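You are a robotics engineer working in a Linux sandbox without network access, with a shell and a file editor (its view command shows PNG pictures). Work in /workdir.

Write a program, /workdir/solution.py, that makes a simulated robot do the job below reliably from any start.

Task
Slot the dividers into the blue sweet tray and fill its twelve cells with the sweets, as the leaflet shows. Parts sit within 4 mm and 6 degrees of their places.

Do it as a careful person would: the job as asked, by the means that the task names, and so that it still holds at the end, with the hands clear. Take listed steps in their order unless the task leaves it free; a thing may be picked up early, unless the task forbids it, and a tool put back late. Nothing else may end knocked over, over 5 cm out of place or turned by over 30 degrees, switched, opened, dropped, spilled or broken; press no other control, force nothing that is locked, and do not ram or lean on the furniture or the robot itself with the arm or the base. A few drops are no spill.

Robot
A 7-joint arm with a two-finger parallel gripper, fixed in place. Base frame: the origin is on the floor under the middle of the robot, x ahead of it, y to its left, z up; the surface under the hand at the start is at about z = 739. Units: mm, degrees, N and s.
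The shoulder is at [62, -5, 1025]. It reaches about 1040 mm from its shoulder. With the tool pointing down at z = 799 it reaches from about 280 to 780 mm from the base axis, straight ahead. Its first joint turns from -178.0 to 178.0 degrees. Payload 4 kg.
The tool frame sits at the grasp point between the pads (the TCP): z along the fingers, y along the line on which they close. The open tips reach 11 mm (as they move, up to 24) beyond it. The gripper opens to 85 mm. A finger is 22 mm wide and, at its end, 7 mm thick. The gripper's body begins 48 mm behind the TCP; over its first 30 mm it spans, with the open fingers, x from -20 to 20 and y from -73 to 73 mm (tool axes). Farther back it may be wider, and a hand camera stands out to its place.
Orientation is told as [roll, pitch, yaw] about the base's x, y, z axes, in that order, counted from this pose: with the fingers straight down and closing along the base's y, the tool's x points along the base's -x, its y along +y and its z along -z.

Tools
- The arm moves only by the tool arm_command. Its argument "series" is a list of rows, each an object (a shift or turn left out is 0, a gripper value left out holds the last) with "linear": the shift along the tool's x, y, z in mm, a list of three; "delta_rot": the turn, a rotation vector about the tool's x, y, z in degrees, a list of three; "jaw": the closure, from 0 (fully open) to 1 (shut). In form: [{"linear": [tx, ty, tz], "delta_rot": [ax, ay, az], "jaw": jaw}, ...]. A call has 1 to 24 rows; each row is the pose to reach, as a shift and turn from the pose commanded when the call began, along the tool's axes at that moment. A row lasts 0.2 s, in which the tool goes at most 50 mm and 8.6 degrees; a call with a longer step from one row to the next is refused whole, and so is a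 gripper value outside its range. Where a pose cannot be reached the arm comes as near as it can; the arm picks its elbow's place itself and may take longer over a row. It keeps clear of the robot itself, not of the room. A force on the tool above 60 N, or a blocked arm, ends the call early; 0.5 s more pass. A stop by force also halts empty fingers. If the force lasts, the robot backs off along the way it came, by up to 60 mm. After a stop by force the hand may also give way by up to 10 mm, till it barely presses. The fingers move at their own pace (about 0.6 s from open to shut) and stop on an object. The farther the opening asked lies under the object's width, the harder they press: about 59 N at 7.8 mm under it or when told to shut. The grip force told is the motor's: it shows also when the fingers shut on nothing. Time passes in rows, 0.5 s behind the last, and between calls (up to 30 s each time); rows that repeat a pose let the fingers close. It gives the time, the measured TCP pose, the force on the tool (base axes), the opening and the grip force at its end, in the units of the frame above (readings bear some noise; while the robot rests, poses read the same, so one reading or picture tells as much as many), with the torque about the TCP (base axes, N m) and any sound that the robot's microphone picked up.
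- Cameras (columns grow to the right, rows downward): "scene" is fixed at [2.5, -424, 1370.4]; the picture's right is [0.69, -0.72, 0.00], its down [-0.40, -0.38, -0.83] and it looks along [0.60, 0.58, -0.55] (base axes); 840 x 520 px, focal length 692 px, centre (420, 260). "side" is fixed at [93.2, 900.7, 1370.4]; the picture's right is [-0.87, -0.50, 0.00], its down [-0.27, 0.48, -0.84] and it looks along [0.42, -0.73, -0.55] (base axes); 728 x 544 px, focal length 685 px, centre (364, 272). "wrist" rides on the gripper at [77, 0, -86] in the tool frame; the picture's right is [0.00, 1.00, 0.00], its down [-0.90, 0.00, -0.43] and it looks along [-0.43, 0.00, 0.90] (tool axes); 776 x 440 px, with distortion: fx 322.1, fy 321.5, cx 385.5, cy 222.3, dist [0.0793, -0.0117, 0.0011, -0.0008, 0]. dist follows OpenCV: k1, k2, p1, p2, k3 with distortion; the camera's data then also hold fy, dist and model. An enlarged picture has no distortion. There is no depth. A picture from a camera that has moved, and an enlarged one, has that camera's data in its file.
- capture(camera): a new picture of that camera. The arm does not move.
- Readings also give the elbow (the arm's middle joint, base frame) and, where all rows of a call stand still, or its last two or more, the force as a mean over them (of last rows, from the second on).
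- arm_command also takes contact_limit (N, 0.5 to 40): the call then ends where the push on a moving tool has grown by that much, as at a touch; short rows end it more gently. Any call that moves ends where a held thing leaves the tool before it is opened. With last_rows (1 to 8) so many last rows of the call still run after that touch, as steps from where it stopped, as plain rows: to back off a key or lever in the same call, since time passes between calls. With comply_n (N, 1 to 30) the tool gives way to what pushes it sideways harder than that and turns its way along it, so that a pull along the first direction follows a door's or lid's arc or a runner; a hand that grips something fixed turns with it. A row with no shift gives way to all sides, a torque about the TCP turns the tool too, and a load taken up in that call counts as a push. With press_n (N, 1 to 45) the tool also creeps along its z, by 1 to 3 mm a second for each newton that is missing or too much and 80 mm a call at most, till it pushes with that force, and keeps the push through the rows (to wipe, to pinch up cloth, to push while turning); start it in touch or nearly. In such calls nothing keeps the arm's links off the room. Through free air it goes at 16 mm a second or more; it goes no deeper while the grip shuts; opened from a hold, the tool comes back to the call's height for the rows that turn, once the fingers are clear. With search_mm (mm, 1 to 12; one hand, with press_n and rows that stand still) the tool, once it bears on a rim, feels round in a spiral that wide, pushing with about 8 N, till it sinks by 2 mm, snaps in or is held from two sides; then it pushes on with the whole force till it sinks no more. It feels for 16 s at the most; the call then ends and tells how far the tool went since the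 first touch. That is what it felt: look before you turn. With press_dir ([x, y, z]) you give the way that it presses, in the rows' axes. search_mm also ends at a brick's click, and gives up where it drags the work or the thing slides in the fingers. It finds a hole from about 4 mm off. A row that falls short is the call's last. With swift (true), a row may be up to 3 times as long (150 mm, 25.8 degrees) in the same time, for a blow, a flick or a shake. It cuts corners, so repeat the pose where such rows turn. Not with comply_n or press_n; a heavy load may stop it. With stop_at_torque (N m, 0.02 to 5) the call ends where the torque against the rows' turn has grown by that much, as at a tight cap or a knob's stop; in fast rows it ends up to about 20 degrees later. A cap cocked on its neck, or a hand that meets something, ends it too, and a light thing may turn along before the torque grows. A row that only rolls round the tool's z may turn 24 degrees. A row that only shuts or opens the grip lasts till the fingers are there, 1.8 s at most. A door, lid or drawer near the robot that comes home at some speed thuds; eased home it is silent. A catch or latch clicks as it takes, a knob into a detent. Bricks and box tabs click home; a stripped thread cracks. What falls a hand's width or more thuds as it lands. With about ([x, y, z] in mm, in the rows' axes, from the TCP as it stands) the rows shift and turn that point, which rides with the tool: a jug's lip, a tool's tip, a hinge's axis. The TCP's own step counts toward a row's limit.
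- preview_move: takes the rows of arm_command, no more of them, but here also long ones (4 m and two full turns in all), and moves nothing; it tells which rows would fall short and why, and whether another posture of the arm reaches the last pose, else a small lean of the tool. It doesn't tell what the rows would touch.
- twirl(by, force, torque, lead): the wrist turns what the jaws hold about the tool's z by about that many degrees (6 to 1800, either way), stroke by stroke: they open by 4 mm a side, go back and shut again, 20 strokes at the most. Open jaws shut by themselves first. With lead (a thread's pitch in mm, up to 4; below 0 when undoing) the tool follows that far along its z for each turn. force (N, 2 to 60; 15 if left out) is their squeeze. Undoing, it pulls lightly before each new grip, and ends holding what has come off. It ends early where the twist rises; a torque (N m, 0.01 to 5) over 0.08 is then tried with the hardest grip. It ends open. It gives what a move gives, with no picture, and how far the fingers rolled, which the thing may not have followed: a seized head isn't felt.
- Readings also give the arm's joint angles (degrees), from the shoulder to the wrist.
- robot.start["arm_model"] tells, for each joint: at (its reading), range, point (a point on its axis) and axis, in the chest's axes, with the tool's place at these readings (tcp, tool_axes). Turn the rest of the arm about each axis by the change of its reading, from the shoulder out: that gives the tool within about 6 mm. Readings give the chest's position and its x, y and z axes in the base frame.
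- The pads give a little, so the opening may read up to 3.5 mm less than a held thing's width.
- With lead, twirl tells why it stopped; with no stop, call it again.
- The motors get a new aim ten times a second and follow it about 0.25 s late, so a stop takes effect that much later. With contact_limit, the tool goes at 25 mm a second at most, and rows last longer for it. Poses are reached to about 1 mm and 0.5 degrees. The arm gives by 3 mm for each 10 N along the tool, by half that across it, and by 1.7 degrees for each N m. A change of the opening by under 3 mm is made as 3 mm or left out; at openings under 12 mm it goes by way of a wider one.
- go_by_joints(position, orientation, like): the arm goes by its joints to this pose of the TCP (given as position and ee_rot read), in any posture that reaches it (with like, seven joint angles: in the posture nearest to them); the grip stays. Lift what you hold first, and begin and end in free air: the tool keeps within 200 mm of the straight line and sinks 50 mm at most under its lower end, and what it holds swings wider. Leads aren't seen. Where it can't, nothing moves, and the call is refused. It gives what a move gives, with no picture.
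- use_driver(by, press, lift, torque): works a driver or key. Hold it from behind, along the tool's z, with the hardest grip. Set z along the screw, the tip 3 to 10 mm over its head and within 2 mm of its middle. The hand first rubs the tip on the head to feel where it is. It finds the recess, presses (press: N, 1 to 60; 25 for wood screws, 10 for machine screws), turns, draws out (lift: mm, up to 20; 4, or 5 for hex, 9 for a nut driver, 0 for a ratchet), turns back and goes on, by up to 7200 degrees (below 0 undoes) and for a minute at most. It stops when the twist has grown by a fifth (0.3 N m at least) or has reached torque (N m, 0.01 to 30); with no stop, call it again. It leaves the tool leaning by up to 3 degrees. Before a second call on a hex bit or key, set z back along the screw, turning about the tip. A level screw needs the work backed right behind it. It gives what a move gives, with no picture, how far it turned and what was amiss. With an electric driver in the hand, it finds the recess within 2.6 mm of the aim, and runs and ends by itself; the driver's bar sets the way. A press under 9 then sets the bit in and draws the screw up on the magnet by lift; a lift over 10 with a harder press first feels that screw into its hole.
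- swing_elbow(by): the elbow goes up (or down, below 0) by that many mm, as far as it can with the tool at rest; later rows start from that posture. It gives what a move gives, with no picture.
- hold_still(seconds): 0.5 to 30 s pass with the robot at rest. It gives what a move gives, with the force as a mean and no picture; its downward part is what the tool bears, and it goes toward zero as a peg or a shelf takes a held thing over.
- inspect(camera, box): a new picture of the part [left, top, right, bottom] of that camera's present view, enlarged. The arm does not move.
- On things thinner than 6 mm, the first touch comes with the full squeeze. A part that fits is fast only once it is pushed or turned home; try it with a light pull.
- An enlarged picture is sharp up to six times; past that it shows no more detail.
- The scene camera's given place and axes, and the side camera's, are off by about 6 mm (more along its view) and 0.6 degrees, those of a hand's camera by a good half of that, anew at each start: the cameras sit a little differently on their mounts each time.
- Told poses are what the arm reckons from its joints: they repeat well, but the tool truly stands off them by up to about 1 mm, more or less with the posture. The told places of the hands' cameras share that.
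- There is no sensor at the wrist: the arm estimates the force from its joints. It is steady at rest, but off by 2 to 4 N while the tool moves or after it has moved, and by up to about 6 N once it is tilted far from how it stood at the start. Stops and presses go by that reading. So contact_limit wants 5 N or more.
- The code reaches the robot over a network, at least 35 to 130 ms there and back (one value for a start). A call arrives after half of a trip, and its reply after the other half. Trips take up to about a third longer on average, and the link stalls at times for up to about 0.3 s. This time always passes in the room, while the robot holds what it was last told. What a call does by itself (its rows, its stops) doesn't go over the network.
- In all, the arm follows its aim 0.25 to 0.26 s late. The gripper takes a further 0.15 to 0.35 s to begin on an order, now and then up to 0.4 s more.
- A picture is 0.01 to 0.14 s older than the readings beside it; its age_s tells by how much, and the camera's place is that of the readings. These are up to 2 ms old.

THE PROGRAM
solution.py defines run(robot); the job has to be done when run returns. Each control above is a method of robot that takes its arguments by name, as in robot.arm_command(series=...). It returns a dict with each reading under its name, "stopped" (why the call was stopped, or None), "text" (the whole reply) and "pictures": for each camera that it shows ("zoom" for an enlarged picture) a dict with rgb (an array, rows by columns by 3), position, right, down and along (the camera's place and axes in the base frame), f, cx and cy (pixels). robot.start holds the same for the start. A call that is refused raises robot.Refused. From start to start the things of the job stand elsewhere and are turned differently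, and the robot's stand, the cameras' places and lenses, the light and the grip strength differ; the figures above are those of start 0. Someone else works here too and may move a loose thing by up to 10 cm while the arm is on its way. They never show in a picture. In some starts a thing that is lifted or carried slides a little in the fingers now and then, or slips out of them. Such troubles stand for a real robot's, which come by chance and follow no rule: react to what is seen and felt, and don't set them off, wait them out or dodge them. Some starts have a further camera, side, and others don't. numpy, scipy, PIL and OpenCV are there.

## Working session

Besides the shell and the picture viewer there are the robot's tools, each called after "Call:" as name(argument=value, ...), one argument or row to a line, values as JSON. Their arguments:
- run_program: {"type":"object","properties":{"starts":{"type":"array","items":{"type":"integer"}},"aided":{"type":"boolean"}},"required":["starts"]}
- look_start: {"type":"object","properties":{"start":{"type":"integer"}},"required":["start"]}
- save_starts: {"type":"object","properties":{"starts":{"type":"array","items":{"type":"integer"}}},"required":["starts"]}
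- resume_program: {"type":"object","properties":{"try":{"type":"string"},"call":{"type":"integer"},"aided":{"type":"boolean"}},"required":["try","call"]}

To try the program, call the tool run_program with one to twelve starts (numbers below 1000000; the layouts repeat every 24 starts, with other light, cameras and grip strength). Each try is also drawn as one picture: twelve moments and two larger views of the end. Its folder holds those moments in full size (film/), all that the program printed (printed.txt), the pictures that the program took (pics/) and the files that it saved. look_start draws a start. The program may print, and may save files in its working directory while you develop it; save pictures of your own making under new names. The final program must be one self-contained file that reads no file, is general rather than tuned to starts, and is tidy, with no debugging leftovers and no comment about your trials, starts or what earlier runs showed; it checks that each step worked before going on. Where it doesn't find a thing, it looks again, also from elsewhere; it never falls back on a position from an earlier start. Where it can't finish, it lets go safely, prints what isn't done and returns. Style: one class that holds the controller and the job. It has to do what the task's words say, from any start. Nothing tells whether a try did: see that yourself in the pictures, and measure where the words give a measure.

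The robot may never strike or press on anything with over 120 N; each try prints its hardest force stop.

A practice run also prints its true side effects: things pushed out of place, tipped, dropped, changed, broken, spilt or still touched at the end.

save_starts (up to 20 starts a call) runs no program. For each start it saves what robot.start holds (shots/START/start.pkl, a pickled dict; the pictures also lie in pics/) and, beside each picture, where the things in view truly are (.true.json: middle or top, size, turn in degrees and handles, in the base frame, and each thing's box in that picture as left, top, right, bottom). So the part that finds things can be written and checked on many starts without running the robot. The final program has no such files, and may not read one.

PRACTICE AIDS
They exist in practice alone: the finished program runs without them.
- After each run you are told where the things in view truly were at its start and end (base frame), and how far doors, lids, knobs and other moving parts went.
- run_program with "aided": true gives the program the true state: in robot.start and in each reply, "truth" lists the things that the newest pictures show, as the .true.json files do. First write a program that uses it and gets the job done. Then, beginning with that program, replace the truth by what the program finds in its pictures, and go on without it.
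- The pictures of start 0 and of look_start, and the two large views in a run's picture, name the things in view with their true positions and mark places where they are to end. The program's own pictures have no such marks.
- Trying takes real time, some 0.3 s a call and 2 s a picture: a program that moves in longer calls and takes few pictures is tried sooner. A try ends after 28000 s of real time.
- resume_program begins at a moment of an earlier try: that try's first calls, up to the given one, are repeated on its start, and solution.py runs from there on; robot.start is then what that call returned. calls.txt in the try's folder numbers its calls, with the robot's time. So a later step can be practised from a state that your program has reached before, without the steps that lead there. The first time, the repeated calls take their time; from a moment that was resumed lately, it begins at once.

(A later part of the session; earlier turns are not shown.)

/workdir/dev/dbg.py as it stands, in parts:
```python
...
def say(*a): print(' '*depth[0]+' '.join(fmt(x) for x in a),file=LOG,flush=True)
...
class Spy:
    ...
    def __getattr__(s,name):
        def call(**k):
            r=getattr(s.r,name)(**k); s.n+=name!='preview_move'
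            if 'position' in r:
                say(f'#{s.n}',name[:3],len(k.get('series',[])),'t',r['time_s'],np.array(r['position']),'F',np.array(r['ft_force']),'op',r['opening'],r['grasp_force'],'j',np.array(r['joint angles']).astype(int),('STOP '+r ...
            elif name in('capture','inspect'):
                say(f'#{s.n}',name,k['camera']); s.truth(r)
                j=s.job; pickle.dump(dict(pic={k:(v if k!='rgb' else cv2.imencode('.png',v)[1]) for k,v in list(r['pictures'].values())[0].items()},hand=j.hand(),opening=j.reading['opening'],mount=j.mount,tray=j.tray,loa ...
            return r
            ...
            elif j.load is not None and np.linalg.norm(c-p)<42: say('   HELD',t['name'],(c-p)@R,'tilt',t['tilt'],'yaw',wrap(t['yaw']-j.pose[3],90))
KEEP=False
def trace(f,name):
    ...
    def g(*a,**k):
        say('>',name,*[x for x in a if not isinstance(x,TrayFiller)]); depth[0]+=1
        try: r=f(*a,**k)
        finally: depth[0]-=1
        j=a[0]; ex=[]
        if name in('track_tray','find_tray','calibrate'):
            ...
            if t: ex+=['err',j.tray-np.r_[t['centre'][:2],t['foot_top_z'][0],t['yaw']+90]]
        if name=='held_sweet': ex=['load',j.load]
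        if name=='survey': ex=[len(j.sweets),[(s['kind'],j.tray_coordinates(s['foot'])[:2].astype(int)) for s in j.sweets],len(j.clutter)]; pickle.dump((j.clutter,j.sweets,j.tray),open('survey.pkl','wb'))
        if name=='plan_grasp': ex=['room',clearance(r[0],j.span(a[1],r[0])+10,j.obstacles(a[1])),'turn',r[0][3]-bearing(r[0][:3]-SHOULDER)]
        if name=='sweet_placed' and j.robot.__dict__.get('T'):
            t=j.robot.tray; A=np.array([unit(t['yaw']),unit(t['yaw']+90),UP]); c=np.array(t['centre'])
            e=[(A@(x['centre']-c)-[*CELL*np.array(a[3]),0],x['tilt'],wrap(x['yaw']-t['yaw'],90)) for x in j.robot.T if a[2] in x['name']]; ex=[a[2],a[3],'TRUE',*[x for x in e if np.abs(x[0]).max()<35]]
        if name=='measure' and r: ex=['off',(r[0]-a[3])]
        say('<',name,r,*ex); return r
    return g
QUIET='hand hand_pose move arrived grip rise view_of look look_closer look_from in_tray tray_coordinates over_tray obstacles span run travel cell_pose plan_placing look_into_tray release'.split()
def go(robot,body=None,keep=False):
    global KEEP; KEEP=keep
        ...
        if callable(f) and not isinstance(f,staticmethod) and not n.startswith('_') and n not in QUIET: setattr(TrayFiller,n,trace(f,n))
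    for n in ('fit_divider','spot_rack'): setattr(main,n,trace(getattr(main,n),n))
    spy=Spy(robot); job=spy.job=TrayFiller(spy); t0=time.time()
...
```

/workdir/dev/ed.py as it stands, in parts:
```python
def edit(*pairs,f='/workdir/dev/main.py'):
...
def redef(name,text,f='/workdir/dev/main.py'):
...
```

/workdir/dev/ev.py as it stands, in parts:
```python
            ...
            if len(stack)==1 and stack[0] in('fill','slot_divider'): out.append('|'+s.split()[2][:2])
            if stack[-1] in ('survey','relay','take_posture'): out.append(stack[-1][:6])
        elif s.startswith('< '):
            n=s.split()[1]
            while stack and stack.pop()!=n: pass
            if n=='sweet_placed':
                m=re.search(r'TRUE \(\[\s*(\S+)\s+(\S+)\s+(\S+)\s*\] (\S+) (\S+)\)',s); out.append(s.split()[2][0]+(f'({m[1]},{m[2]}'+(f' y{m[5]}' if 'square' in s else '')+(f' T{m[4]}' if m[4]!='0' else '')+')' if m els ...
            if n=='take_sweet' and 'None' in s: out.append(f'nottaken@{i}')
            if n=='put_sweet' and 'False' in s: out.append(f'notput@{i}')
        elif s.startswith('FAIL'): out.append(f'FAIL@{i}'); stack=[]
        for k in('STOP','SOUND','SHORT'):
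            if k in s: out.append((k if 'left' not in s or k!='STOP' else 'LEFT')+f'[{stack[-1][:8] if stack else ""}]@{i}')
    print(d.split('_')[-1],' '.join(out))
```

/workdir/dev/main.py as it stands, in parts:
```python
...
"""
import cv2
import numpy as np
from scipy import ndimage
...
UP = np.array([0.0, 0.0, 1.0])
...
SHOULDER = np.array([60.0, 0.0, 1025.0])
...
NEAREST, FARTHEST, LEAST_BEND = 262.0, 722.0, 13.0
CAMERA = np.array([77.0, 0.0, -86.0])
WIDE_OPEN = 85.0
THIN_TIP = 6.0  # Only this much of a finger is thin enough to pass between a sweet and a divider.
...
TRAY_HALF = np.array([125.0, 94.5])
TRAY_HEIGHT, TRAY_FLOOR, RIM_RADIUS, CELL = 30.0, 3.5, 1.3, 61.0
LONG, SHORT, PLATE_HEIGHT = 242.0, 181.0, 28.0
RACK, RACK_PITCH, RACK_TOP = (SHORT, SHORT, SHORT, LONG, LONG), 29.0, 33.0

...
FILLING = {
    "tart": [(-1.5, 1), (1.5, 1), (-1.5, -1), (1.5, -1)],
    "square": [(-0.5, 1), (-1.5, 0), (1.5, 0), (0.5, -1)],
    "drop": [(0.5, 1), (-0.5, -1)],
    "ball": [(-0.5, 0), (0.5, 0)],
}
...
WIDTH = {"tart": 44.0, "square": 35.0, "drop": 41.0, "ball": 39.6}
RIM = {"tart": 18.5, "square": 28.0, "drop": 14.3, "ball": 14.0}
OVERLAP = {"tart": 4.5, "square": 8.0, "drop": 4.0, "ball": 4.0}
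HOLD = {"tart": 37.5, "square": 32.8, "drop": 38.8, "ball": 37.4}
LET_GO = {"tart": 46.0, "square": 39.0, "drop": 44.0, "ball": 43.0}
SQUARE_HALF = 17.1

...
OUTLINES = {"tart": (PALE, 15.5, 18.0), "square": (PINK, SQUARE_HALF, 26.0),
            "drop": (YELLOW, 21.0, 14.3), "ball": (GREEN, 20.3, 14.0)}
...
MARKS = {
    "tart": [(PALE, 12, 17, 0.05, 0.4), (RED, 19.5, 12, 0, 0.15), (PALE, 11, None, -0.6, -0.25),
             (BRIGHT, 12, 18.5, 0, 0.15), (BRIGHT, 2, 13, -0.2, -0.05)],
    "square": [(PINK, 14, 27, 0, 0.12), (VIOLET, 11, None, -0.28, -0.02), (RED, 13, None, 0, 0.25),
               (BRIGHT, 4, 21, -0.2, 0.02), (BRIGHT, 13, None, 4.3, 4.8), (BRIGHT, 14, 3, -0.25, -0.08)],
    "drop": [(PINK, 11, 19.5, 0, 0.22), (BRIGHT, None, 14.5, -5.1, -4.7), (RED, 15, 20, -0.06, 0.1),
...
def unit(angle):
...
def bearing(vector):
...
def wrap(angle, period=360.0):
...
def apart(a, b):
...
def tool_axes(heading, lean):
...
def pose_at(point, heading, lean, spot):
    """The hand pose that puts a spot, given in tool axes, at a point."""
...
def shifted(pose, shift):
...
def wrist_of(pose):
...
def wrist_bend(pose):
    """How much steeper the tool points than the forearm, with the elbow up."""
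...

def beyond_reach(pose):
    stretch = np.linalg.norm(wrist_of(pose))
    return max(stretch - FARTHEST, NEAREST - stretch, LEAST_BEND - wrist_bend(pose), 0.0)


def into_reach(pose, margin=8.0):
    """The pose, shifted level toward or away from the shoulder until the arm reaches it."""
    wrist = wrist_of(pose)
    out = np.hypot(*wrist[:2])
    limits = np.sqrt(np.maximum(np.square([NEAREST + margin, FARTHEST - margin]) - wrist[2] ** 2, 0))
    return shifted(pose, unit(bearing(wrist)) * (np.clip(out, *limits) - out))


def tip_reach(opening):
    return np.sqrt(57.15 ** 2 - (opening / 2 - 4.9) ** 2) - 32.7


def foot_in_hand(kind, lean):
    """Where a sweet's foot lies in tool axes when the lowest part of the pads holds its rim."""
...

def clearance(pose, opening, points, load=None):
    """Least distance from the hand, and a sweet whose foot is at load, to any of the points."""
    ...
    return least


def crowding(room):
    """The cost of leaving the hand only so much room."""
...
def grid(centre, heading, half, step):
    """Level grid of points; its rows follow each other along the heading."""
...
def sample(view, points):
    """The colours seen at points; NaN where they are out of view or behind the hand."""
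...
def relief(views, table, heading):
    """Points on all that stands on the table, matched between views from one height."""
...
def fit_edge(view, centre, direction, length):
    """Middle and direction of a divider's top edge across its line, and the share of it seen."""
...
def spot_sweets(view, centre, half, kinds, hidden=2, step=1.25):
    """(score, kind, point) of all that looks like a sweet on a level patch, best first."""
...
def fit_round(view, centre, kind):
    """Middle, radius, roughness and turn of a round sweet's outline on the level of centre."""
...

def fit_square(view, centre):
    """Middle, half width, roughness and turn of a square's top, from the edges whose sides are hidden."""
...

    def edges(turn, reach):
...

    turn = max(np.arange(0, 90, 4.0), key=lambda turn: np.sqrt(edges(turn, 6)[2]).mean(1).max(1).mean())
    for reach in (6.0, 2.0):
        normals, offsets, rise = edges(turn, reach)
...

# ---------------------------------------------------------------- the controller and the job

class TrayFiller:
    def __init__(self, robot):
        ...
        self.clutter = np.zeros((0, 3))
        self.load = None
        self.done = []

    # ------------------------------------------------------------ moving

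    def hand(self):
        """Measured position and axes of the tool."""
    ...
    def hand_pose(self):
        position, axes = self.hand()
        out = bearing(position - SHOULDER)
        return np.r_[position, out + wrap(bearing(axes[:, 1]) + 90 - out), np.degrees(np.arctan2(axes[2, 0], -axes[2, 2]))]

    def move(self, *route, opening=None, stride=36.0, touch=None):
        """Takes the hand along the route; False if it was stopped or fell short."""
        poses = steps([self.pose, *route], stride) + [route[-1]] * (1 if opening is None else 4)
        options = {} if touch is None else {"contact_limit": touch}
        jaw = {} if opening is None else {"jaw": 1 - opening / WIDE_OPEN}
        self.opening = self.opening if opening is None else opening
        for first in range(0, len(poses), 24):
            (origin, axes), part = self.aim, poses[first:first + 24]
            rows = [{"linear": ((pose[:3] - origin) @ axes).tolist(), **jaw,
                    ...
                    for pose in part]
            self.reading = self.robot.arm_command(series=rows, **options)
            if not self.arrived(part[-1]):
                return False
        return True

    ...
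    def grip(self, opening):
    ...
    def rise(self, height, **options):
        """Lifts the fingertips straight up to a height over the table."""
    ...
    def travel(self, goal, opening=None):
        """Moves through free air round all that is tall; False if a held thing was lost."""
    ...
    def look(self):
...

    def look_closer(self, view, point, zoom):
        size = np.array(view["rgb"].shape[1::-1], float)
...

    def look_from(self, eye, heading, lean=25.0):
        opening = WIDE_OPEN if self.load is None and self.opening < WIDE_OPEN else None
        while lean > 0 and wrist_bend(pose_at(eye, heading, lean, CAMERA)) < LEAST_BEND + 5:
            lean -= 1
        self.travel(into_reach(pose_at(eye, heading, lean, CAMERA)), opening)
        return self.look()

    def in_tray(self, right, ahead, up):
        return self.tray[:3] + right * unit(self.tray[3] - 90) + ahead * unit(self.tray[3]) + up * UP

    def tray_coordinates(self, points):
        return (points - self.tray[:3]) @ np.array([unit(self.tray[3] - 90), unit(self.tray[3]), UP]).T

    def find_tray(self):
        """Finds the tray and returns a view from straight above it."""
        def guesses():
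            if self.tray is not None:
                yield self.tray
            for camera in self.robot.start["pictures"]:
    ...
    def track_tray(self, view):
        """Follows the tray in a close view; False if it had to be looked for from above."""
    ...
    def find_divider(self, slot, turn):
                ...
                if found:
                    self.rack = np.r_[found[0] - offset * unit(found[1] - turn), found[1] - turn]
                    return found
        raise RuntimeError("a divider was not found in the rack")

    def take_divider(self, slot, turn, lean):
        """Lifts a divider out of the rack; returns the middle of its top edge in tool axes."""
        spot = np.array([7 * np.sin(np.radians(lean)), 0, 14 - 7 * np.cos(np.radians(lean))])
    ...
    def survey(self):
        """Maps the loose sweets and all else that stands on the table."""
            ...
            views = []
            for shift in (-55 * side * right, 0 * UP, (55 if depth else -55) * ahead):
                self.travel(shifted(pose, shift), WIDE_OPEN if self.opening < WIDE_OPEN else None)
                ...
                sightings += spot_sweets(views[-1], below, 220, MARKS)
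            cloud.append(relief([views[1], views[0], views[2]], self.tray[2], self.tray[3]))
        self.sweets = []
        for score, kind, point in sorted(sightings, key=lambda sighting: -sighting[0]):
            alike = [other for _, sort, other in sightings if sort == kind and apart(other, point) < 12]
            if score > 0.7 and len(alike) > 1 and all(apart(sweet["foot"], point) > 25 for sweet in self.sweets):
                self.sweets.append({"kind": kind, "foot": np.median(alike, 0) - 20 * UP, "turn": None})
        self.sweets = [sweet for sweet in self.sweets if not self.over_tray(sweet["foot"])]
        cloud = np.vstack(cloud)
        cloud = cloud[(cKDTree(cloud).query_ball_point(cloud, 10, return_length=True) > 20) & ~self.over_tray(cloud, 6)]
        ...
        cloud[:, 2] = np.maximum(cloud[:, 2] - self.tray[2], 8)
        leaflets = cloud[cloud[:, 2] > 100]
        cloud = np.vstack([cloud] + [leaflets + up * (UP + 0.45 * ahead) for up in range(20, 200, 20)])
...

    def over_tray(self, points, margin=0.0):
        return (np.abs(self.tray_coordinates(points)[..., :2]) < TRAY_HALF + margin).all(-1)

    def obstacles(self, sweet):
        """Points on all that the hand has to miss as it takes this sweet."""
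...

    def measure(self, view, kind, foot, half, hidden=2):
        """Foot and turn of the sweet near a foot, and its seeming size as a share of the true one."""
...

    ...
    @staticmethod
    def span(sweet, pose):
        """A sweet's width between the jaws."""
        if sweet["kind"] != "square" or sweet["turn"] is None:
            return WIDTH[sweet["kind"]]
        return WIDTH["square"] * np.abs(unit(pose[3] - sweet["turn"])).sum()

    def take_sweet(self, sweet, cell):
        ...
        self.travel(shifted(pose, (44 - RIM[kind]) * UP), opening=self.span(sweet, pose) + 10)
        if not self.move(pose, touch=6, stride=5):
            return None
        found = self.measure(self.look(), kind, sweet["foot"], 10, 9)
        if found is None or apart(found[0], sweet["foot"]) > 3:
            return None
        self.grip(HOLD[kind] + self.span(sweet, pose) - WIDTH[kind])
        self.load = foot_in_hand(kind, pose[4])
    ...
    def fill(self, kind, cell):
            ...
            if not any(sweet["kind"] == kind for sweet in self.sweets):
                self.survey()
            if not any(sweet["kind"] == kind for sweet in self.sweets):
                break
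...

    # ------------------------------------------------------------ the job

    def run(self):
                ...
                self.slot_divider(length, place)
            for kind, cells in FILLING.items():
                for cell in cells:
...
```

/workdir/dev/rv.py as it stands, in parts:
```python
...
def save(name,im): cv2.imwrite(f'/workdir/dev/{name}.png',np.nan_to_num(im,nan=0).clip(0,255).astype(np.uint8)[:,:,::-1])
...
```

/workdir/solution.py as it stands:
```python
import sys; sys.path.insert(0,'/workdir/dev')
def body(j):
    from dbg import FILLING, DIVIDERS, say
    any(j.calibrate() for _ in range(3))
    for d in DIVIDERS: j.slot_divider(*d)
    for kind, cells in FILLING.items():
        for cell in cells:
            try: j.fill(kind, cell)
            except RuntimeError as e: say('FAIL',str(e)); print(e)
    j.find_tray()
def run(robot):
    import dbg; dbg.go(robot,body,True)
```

View /workdir/dev/a.png

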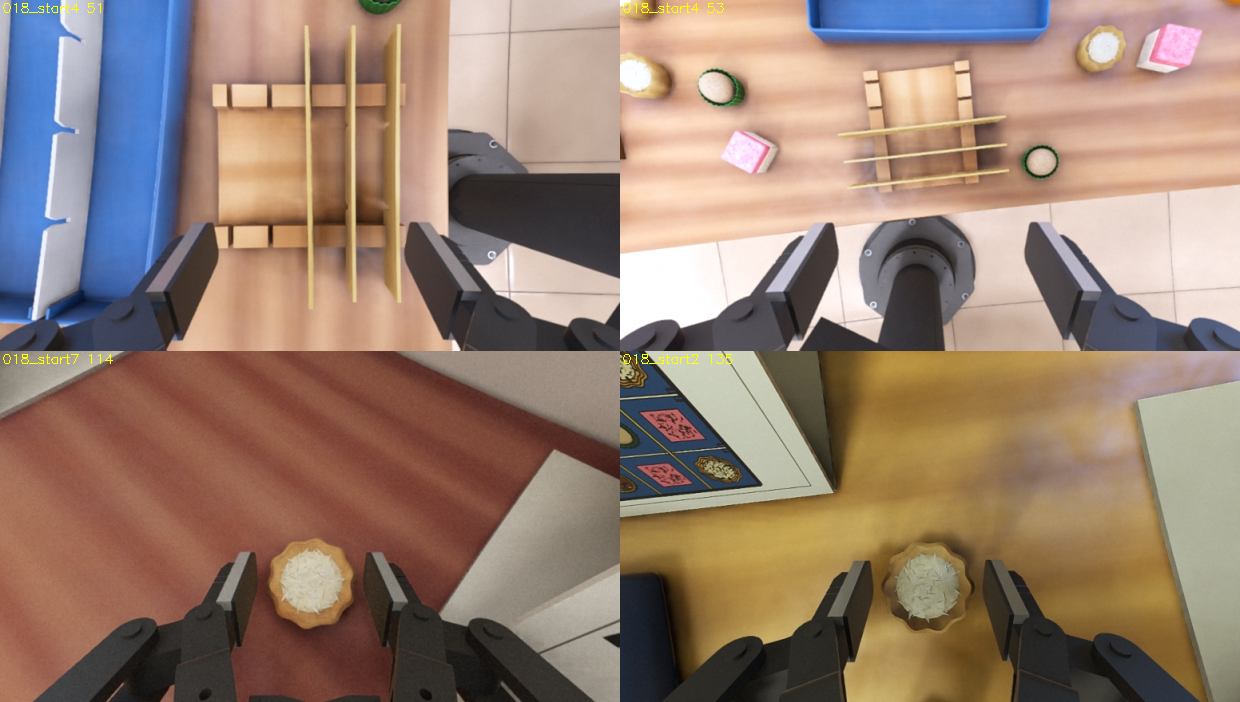

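```bash
cd /workdir/dev; cp main.py main_v1.py; cat > e5.py <<'EOF'
from ed import *
edit('OVERLAP = {"tart": 4.5,','OVERLAP = {"tart": 8.0,','HOLD = {"tart": 37.5,','HOLD = {"tart": 38.0,',
 'def fit_square(view, centre):','def fit_square(view, centre, turn=None):',
 '''    turn = max(np.arange(0, 90, 4.0), key=lambda turn: np.sqrt(edges(turn, 6)[2]).mean(1).max(1).mean())
''','''    if turn is None:
        turn = max(np.arange(0, 90, 4.0), key=lambda turn: np.sqrt(edges(turn, 6)[2]).mean(1).max(1).mean())
''')
redef('beyond_reach','''
def beyond_reach(pose):
    stretch = np.linalg.norm(wrist_of(pose))
    return max(stretch - FARTHEST, NEAREST - stretch, 3 * (LEAST_BEND - wrist_bend(pose)), 0.0)


def strain(pose):
    """The cost of working at a pose, and just above it, close to the limits of the arm."""
    twist = abs(wrap(pose[3] - bearing(wrist_of(pose))))
    return (6 * max(beyond_reach(pose), beyond_reach(shifted(pose, 35 * UP))) + 0.4 * max(25 - wrist_bend(pose), 0)
            + 0.06 * twist + 3 * max(twist - 115, 0))
''')
redef('into_reach','''
def into_reach(pose, margin=8.0):
    """The pose, shifted level and with less lean where the arm could not take it otherwise."""
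    for lean in np.linspace(pose[4], 0, 25):
        pose = np.r_[pose[:4], lean]
        wrist = wrist_of(pose)
        out = np.hypot(*wrist[:2])
        limits = np.sqrt(np.maximum(np.square([NEAREST + margin, FARTHEST - margin]) - wrist[2] ** 2, 0))
        reached = shifted(pose, unit(bearing(wrist)) * (np.clip(out, *limits) - out))
        if wrist_bend(reached) > LEAST_BEND + min(margin, 10) / 3:
            break
    return reached
''')
redef('steps','''
def cheapest(options, surcharge):
    """The (cost, choice) that is cheapest once a surcharge, which is slow to reckon, is added."""
    best = np.inf, None
    for cost, choice in sorted(options, key=lambda option: option[0]):
        if cost < best[0]:
            best = min(best, (cost + surcharge(choice), choice), key=lambda option: option[0])
    return best


def steps(route, stride):
    """Poses along a route, about a stride apart and all within reach."""
    def divided(route, stride, turn):
        for a, b in zip(route, route[1:]):
            count = int(max(np.linalg.norm((b - a)[:3]) / stride, np.linalg.norm((b - a)[3:]) / turn)) + 1
            yield from np.linspace(a, b, count + 1)[1:]

    inner = [into_reach(pose, -10) for pose in divided(route, stride, 6)][:-1]
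    return list(divided([route[0], *inner, route[-1]], 45, 8))
''')
edit('''# ---------------------------------------------------------------- the controller''','''def measure(view, kind, foot, turn=None):
    """Foot and turn of the upright sweet within a few mm of a foot, or None."""
    _, radius, height = OUTLINES[kind]
    centre = foot + height * UP
    centre, size, roughness, turn = fit_square(view, centre, turn) if kind == "square" else fit_round(view, centre, kind)
    if roughness > 0.7 or abs(size / radius - 1) > 0.09 or apart(centre, foot) > 8:
        return None
    return centre - height * UP, turn


def locate(view, kind, foot, half):
    """Foot and turn of the upright sweet on a patch round a foot, or None."""
    spots = spot_sweets(view, foot + 20 * UP, half, [kind], 4, 1.0)
    return measure(view, kind, spots[0][2] - 20 * UP) if spots else None


# ---------------------------------------------------------------- the controller''')
redef('look_closer','')
redef('look_from','''
    def look_from(self, eye, heading, lean=25.0):
        opening = WIDE_OPEN if self.load is None and self.opening < WIDE_OPEN else None
        while lean > 0 and wrist_bend(pose_at(eye, heading, lean, CAMERA)) < LEAST_BEND + 5:
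            lean -= 1
        self.travel(into_reach(pose_at(eye, heading, lean, CAMERA)), opening)
        return self.look()

    def look_down(self, point, heading):
        """A close view from as nearly straight above a point as reach and room allow."""
        options = []
        for turn, lean, back in product((0, -30, 30, -60, 60), (5, 15, 25, 35, 45), (0, 35, 70)):
            pose = into_reach(pose_at(point + 205 * UP - back * unit(self.tray[3]), heading + turn, lean, CAMERA))
            aside = apart(pose[:3] + tool_axes(*pose[3:]) @ CAMERA, point)
            options.append((aside + 0.2 * abs(turn) + 0.2 * abs(lean - 22) + strain(pose), pose))
        self.travel(cheapest(options, lambda pose: 3 * crowding(clearance(pose, WIDE_OPEN, self.clutter) - 10))[1], WIDE_OPEN)
        return self.look()
''')
edit('import cv2\n','from itertools import product\n\nimport cv2\n')
s=open('main.py').read()
a=s.index('    def measure(self, view'); b=s.index('    # ------------------------------------------------------------ the job')
s=s[:a]+'''    def place_of(self, cell, height=TRAY_FLOOR):
        return self.in_tray(*CELL * np.array(cell), height)

    def cell_pose(self, cell, turn, lean, foot):
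        """The pose that holds a sweet over its place, as deep in the cell as the fingers go."""
        pose = pose_at(self.place_of(cell), self.tray[3] + turn, lean, foot)
        shoulder = np.array([-7.4 * np.sign(lean), 0, tip_reach(40) - THIN_TIP])
        pose[2] = pose_at(self.place_of(cell, GRID_TOP + 1.5), 0, lean, shoulder)[2]
        return pose

    def plan_placing(self, kind, cell, lean, heading=None):
        """The cost of the best way into a cell at this lean, and its turn against the tray."""
        options = []
        for turn in (0, -90, 90) if kind == "square" else (-45, 45, -135, 135):
            pose = self.cell_pose(cell, turn, lean, foot_in_hand(kind, lean))
            swing = 0 if heading is None else abs(pose[3] - heading)
            options.append((strain(pose) + crowding(clearance(pose, LET_GO[kind], self.clutter)) + 0.06 * swing, turn))
        return min(options)

    def plan_grasp(self, sweet, cell):
        """The pose that takes a sweet with most room, if possible so that it can go on to the cell."""
        kind, foot = sweet["kind"], sweet["foot"]
        points, out = self.obstacles(sweet), bearing(foot - SHOULDER)
        points = points[apart(points, foot) < 300]
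        options = []
        for lean in range(-10, 56, 5):
            spot, placing = foot_in_hand(kind, lean), min(self.plan_placing(kind, cell, lean)[0], RELAY_COST)
            for heading in out + np.arange(-90, 91, 15.0) + wrap(sweet["turn"] - out, 15):
                pose = pose_at(foot, heading, lean, spot)
                if beyond_reach(pose) < 9:
                    options.append((strain(pose) + 0.4 * abs(lean - 8) + placing + 3 * (span(sweet, pose) - WIDTH[kind]), pose))
        if not options:
            raise RuntimeError(f"a {kind} lies out of reach")
        return cheapest(options, lambda pose: crowding(
            min(clearance(shifted(pose, up * UP), span(sweet, pose) + 10, points) for up in (0, 40))))[1]

    def choose_sweet(self, kind, cell):
        """The loose sweet that is handiest for a cell, freshly measured, or None if it has gone."""
        def cost(sweet):
            return apart(sweet["foot"], self.place_of(cell)) + 500 * sum(apart(foot, sweet["foot"]) < 20 for foot in self.tried)

        sweet = min((sweet for sweet in self.sweets if sweet["kind"] == kind), key=cost, default=None)
        if sweet is None:
            return None
        self.tried.append(sweet["foot"])
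        view = self.look_down(sweet["foot"], bearing(sweet["foot"] - SHOULDER))
        found = locate(view, kind, sweet["foot"], 15)
        if found is None:
            return None
        sweet["foot"], sweet["turn"] = found
        for score, other, point in spot_sweets(view, sweet["foot"] + 20 * UP, 100, MARKS):
            if score > 0.8:
                self.note_sweet(other, point - 20 * UP)
        return sweet

    def take_sweet(self, sweet, cell):
        """Lifts a sweet off the table; False if it is not in the hand afterward."""
        kind, pose = sweet["kind"], self.plan_grasp(sweet, cell)
        self.travel(shifted(pose, (40 + OVERLAP[kind] - RIM[kind]) * UP), opening=span(sweet, pose) + 10)
        found = self.move(pose, touch=6, stride=5) and measure(self.look(), kind, sweet["foot"], sweet["turn"])
        if not found or apart(found[0], sweet["foot"]) > 4:
            return False
        for opening in HOLD[kind] + np.arange(0, span(sweet, pose) - WIDTH[kind] + 1, 3.2)[::-1]:
            self.grip(opening)
            if self.squeezing():
                break
        self.load = foot_in_hand(kind, pose[4])
        return self.move(shifted(pose, CARRY * UP), stride=10) and (self.squeezing() or self.holding(self.look(), kind))

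    def squeezing(self):
        return self.reading["grasp_force"] > 3 and self.reading["opening"] > self.opening + 1

    def holding(self, view, kind):
        """Whether the sweet is in the hand; follows it if it has slid along the pads."""
        position, axes = self.hand()
        found = measure(view, kind, position + axes @ self.load, self.pose[3])
        if found:
            self.load = (found[0] - position) @ axes * [1, 0, 1]
        return self.reading["grasp_force"] > 1.5 or (found is not None and kind == "tart")

    def set_down(self, sweet):
        """Sets the held sweet on a free spot in easy reach, where it can be taken anew."""
        points, lean = self.obstacles(sweet), self.pose[4]
        options = []
        for foot in grid(self.in_tray(0, -90, 0), self.tray[3], (320, 140), 20.0).reshape(-1, 3):
            if not self.over_tray(foot, 30) and apart(foot, self.pose) < 350:
                for turn in (-80, -40, 0, 40, 80):
                    pose = pose_at(foot, bearing(foot - SHOULDER) + turn, lean, self.load)
                    options.append((strain(pose) + 0.3 * max(apart(foot, SHOULDER) - 720, 0) + 0.04 * apart(foot, self.pose), pose))
        pose = cheapest(options, lambda pose: crowding(clearance(pose, self.opening + 14, points, self.load) - 8))[1]
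        if self.travel(shifted(pose, CARRY * UP)):
            self.move(shifted(pose, UP), touch=6, stride=5)
        sweet["foot"] = pose[:3] + tool_axes(*pose[3:]) @ self.load
        self.release(self.opening + 14)

    def release(self, opening):
        self.load = None
        self.grip(opening)
        self.rise(50, stride=10)

    def carry_to(self, kind, cell, lean):
        """Brings the held sweet over its cell, with the camera inside the rim; False if it was lost."""
        turn = self.plan_placing(kind, cell, lean, self.pose[3])[1]
        pose = pose_at(self.place_of(cell, CARRY), self.tray[3] + turn, lean, self.load)
        right, ahead, _ = self.tray_coordinates(pose[:3] + tool_axes(*pose[3:]) @ CAMERA)
        inside = np.clip([right, ahead], 20 - TRAY_HALF, TRAY_HALF - 20)
        return self.travel(into_reach(shifted(pose, self.in_tray(*inside, 0) - self.in_tray(right, ahead, 0)), -5))

    def put_sweet(self, kind, cell):
        """Lets the held sweet down into its cell; False if it was lost or the way down is blocked."""
        lean = self.pose[4]
        for again in (False, True):
            if not self.carry_to(kind, cell, lean):
                return False
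            view = self.look()
            if not self.holding(view, kind):
                self.load = None
                return False
            if again or self.track_tray(view):
                break
        turn = 45 * round((self.pose[3] - self.tray[3]) / 45)
        pose = self.cell_pose(cell, turn, lean, self.load)
        if not self.move(np.r_[pose[:2], self.pose[2] - 4, pose[3:]], stride=12):
            return False
        for _ in range(2):
            self.move(pose, touch=6, stride=5)
            if self.load is None or self.hand()[0][2] > pose[2] + 4:
                return False
            self.holding(self.look(), kind)
            pose = self.cell_pose(cell, turn, lean, self.load)
            if apart(pose, self.hand()[0]) < 1.2:
                break
        self.release(LET_GO[kind])
        return True

    def nudge(self, kind, foot, target):
        """Slides a sweet inside its cell with the fingertips on its top."""
        heading = self.tray[3] + wrap(bearing(target - foot) + 90 - self.tray[3], 180)
        top, tips = foot + NUDGE_LEVEL[kind] * UP, np.array([0, 0, tip_reach(18)])
        options = [pose_at(top, turned, lean, tips - [9 * np.sign(lean), 0, 0])
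                   for turned in (heading, self.tray[3]) for lean in range(0, 36, 5)]
        pose = min(options, key=lambda pose: strain(pose) + pose[4] + 0.1 * abs(pose[3] - heading))
        self.travel(shifted(pose, 20 * UP), opening=18)
        self.move(pose, touch=5, stride=2)
        self.move(shifted(self.pose, target - foot), stride=2)
        self.rise(50, stride=10)

    def settle(self, kind, cell):
        """Checks that the sweet sits in its place and centres it if need be; False if it is not there."""
        for _ in range(5):
            view = self.look_down(self.place_of(cell, 0), self.pose[3])
            if not self.track_tray(view):
                view = self.look_down(self.place_of(cell, 0), self.tray[3])
            found = locate(view, kind, self.place_of(cell), 14)
            if found is None:
                return False
            if self.well_placed(kind, cell, *found):
                return True
            self.nudge(kind, found[0], self.place_of(cell))
        raise RuntimeError(f"a {kind} does not sit in the middle of its cell")

    def well_placed(self, kind, cell, foot, turn):
        return apart(foot, self.place_of(cell)) < 2.8 and (kind != "square" or abs(wrap(turn - self.tray[3], 90)) < 4.5)

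    def fill(self, kind, cell):
        self.tried = []
        for _ in range(8):
            sweet = self.choose_sweet(kind, cell)
            if sweet and self.take_sweet(sweet, cell):
                if self.opening > HOLD[kind] or self.plan_placing(kind, cell, self.pose[4])[0] > RELAY_COST * len(self.tried):
                    self.set_down(sweet)
                    continue
                self.sweets = [other for other in self.sweets if other is not sweet]
                if not self.put_sweet(kind, cell) and self.load is not None:
                    self.rise(CARRY + 12)
                    self.set_down(sweet)
                self.rise(50)
                if self.settle(kind, cell):
                    return
            elif sweet:
                self.release(self.opening + 12)
            self.survey()
        raise RuntimeError(f"a {kind} could not be put in its cell")

'''+s[b:]
open('main.py','w').write(s)
edit('def clearance(pose','''def span(sweet, pose):
    """A sweet's width between the jaws."""
    return WIDTH[sweet["kind"]] * (np.abs(unit(pose[3] - sweet["turn"])).sum() if sweet["kind"] == "square" else 1)


def clearance(pose''',
'RACK, RACK_PITCH,','GRID_TOP = TRAY_FLOOR + PLATE_HEIGHT\nRACK, RACK_PITCH,',
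'SQUARE_HALF = 17.1','NUDGE_LEVEL = {"tart": 18.0, "square": 26.5, "drop": 22.0, "ball": 25.5}\nSQUARE_HALF = 17.1\nCARRY, RELAY_COST = 42.0, 50.0',
'''            if score > 0.7 and len(alike) > 1 and all(apart(sweet["foot"], point) > 25 for sweet in self.sweets):
                self.sweets.append({"kind": kind, "foot": np.median(alike, 0) - 20 * UP, "turn": None})
        self.sweets = [sweet for sweet in self.sweets if not self.over_tray(sweet["foot"])]
''','''            if score > 0.7 and len(alike) > 1:
                self.note_sweet(kind, np.median(alike, 0) - 20 * UP)
''',
'''    def over_tray(self''','''    def note_sweet(self, kind, foot):
        if not self.over_tray(foot) and all(apart(sweet["foot"], foot) > 25 for sweet in self.sweets):
            self.sweets.append({"kind": kind, "foot": foot, "turn": 0.0})

    def over_tray(self''',
'''            cloud.append(relief([views[1], views[0], views[2]], self.tray[2], self.tray[3]))
''','''            points, eye = relief([views[1], views[0], views[2]], self.tray[2], self.tray[3]), views[1]["eye"]
            behind = eye + (points - eye) * (eye[2] - self.tray[2] - TRAY_HEIGHT) / (eye[2] - points[:, 2:])
            cloud.append(points[~self.over_tray(behind, 6)])
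''',
'(55 if depth else -55) * ahead','(45 if depth else -45) * ahead',
'leaflets = cloud[cloud[:, 2] > 100]','leaflets = cloud[cloud[:, 2] > np.where(self.tray_coordinates(cloud)[:, 1] > 100, 60, 100)]',
'''            self.reading = self.robot.arm_command(series=rows, **options)
''','''            self.reading = self.robot.arm_command(series=rows, **options)
            if "left the tool" in (self.reading["stopped"] or ""):
                self.load = None
''',
# dividers
'''                    self.rack = np.r_[found[0] - offset * unit(found[1] - turn), found[1] - turn]
                    return found
''','''                    self.rack = np.r_[found[0] - offset * unit(found[1] - turn), found[1] - turn]
                    return found
                top, heading, share = fit_edge(view, top, self.rack[3] + turn, RACK[slot])
                if share > 0.6 and attempt:
                    self.press_home(top, heading, 0)
''',
'''        position, axes = self.hand()
        return (position + axes @ self.load)[2] - self.tray[2] < TRAY_FLOOR + PLATE_HEIGHT + 2
''','''        position, axes = self.hand()
        return self.load is not None and (position + axes @ self.load)[2] - self.tray[2] < GRID_TOP + 7

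    def press_home(self, top, heading, lean):
        """Presses on a divider's top edge with shut fingers; returns how far it stands above that point."""
        pose = pose_at(top, heading, lean, np.array([-9 * np.sign(lean), 0, tip_reach(0)]))
        self.travel(shifted(pose, 18 * UP), opening=0)
        self.move(shifted(pose, -3 * UP), touch=10, stride=4)
        proud = self.hand()[0][2] - pose[2]
        self.rise(50)
        return proud
''',
'''        self.load = None
        self.grip(16)
        self.rise(50, stride=15)
        self.slots.pop()
        if not self.divider_seated''','''        self.release(16)
        self.slots.pop()
        top = self.place_of(place, GRID_TOP) + 15 * (length == LONG) * unit(self.tray[3] + turn + 180)
        if self.press_home(top, self.tray[3] + turn, lean) > 3 or not self.divider_seated''',
'''            for kind, cells in FILLING.items():''','''            self.survey()
            for kind, cells in FILLING.items():''')
edit('''        if name=='held_sweet': ex=['load',j.load]''','''        if name=='holding': ex=['load',j.load,'nom',foot_in_hand(a[2],j.pose[4])]''',
"clearance(r[0],j.span(a[1],r[0])+10,j.obstacles(a[1])),'turn',r[0][3]-bearing(r[0][:3]-SHOULDER)]","clearance(r,span(a[1],r)+10,j.obstacles(a[1])),'turn',r[3]-bearing(r[:3]-SHOULDER)]",
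"if name=='sweet_placed' and j.robot.__dict__.get('T'):","if name=='well_placed': ex=[j.tray_coordinates(a[3])[:2]-CELL*np.array(a[2])]\n        if name=='well_placed' and j.robot.__dict__.get('T'):",
"np.array(a[3]),0],x['tilt'],wrap(x['yaw']-t['yaw'],90)) for x in j.robot.T if a[2] in x['name']]; ex=[a[2],a[3],","np.array(a[2]),0],x['tilt'],wrap(x['yaw']-t['yaw'],90)) for x in j.robot.T if a[1] in x['name']]; ex+=[a[1],a[2],",
"ex=['off',(r[0]-a[3])]","ex=['off',(r[0]-a[2])]",
"look_into_tray release'","place_of note_sweet squeezing look_down carry_to release'",
"('fit_divider','spot_rack')","('fit_divider','spot_rack','measure')",
"say('>',name,*[x for x in a if not isinstance(x,TrayFiller)]); depth[0]+=1","name in LEAF or say('>',name,*[x for x in a if not isinstance(x,TrayFiller)]); depth[0]+=1",
"KEEP=False","KEEP=False; LEAF='measure well_placed plan_grasp holding fit_divider spot_rack'.split()",
"[:60]) if r['stopped']","[:45]) if r['stopped']",f='dbg.py')
edit("while stack and stack.pop()!=n: pass","while n in stack and stack.pop()!=n: pass","n=='sweet_placed'","n=='well_placed'","'relay','take_posture'","'set_down','nudge','take_posture'","n=='take_sweet' and 'None' in s","n=='take_sweet' and 'True' not in s",
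"            if n=='put_sweet'","            if n=='choose_sweet' and 'None' in s: out.append(f'gone@{i}')\n            if n=='press_home': out.append('p'+s.split()[2][:4])\n            if n=='settle' and 'False' in s: out.append(f'empty@{i}')\n            if n=='put_sweet'",
"if k in s: out","if k in s and not (k=='STOP' and 'left' not in s and stack[-1:] in(['insert_divider'],['press_home'])): out",f='ev.py')
EOF
python e5.py; grep -n "RIM\b" main.py | head -3; sed -i 's/    for d in DIVIDERS: j.slot_divider(\*d)/&\n    j.survey()/' ../solution.py; python - <<'EOF'
from t_m import *
rng=np.random.default_rng(0); import collections; R=collections.defaultdict(lambda:[0,0,0,0])
for run,n,k,foot,yaw,c,v,h in C:
    if np.isnan(sample(v,(foot+20*UP)[None])).any(): continue
    r=R[k,c]; r[0]+=1
    g=foot+2*unit(h+180.*rng.integers(2))
    f=measure(v,k,g,yaw) if c in('bottom','held') else locate(v,k,foot+5*unit(rng.uniform(0,360)),14)
    if f is None: r[1]+=1; print(run,n,k,c,spot_sweets(v,foot+20*UP,14,[k],4,1.0)[:1])
    elif apart(f[0],foot)>2.8 or k=='square' and abs(wrap(f[1]-yaw,90))>2: r[2]+=1; print('off',run,n,k,c,f[0]-foot,wrap(f[1]-yaw,90))
    if c=='bottom': r[3]+=measure(v,k,foot+45*unit(h),yaw) is not None
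print(dict(R))
EOF
```

```text
46:RIM = {"tart": 18.5, "square": 28.0, "drop": 14.3, "ball": 14.0}
152:    return np.array([(below.min() + below.max()) / 2, 0, level - RIM[kind]]) @ axes
927:        self.travel(shifted(pose, (40 + OVERLAP[kind] - RIM[kind]) * UP), opening=span(sweet, pose) + 10)
018_start2 214 square hover []
018_start2 325 ball hover [(0.9038081169128418, 'ball', array([605.  , 276.  , 761.66]))]
018_start2 408 square bottom []
018_start2 421 square placed []
off 018_start3 674 square held [-0.63  0.    0.  ] 3.4152209646986265
018_start6 560 square held []
off 018_start7 333 square held [-0.73 -0.13  0.  ] 2.015373146831706
off 018_start7 369 square held [ 1.43 -4.19  0.  ] -0.4927059961246556
off 018_start7 516 square placed [-4.42  1.2   0.  ] 0.40056770753784576
{('tart', 'hover'): [28, 0, 0, 0], ('tart', 'bottom'): [26, 0, 0, 0], ('tart', 'held'): [35, 0, 0, 0], ('tart', 'placed'): [18, 0, 0, 0], ('square', 'hover'): [64, 1, 0, 0], ('square', 'bottom'): [47, 1, 0, 38], ('square', 'held'): [48, 1, 3, 0], ('square', 'placed'): [15, 1, 1, 0], ('drop', 'hover'): [7, 0, 0, 0], ('drop', 'bottom'): [6, 0, 0, 0], ('drop', 'held'): [9, 0, 0, 0], ('drop', 'placed'): [2, 0, 0, 0], ('ball', 'hover'): [15, 1, 0, 0], ('ball', 'bottom'): [13, 0, 0, 0], ('ball', 'held'): [25, 0, 0, 0], ('ball', 'placed'): [12, 0, 0, 0]}
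```

```bash
cd /workdir/dev; python - <<'EOF'
from t_m import *
ims=[]
for run,n,k,foot,yaw,c,v,h in C:
    if (run[-1],n) in (('2',214),('2',325),('2',408),('6',560),('7',516)):
        top=foot+OUTLINES[k][2]*UP; print(n,k,(v['eye']-top).round(),fit_square(v,top,yaw) if k=='square' else fit_round(v,top,k),top)
        ims.append(sample(v,grid(top,h,(36,36),0.36))[::-1].copy())
save('a',np.hstack(ims))
EOF
```

```text
214 square [-30.  -2. 106.] (array([ 602.  , -190.  ,  767.66]), 17.1, inf, -132.0) [ 602.   -190.    767.66]
325 square [ 57.  -6. 113.] (array([664.74, 272.84, 767.66]), np.float64(17.108680685437687), np.float64(0.039231273968385216), np.float64(83.1337273822836)) [664.   272.   767.66]
325 ball [122. -10. 125.] (array([599.99, 276.39, 755.66]), np.float64(20.191265388394203), np.float64(0.45468002677717195), 0.0) [599.   276.   755.66]
408 square [ 69. -63.  86.] (array([ 603.29, -190.11,  767.66]), np.float64(17.10857186520229), np.float64(0.0920346643845873), np.float64(-131.7753137505125)) [ 602.   -190.    767.66]
560 square [ 65.  -9. 112.] (array([621.83,   6.5 , 802.  ]), np.float64(17.0831116325341), np.float64(0.9876596310158818), np.float64(94.29242454388785)) [624.   8. 802.]
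516 square [ 10.   5. 177.] (array([702.51, 238.2 , 767.21]), np.float64(18.66991285546389), np.float64(0.1829970999831152), np.float64(-80.24712606618372)) [705.   238.   767.21]
```

View /workdir/dev/a.png

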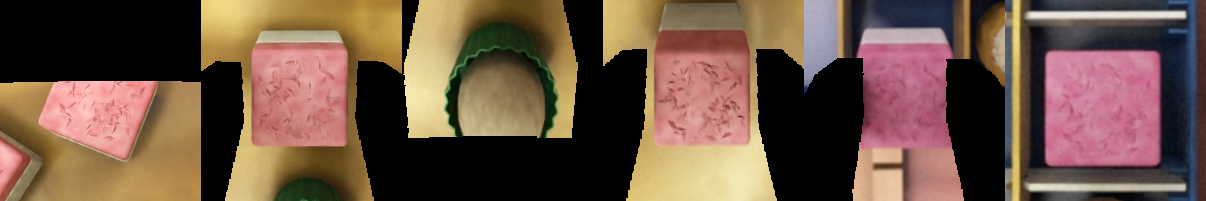

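```bash
cd /workdir/dev; python - <<'EOF'
from ed import *
edit('''        found = self.move(pose, touch=6, stride=5) and measure(self.look(), kind, sweet["foot"], sweet["turn"])
        if not found or apart(found[0], sweet["foot"]) > 4:
            return False
''','''        if not self.move(pose, touch=6, stride=5):
            return False
        found = measure(self.look(), kind, sweet["foot"], sweet["turn"])
        if (found is None or apart(found[0], sweet["foot"]) > 4) and self.tries_at(sweet) < 2:
            return False
''','''500 * sum(apart(foot, sweet["foot"]) < 20 for foot in self.tried)''','500 * self.tries_at(sweet)',
'''    def choose_sweet(''','''    def tries_at(self, sweet):
        return sum(apart(foot, sweet["foot"]) < 20 for foot in self.tried)

    def choose_sweet(''','''        self.done = []
''','''        self.tried = []
        self.done = []
''')
EOF
python -m pyflakes main.py 2>&1 | head; rm -rf ../runs/01[0-3]_start*/pics
```

```text
python3.13: No module named pyflakes
```

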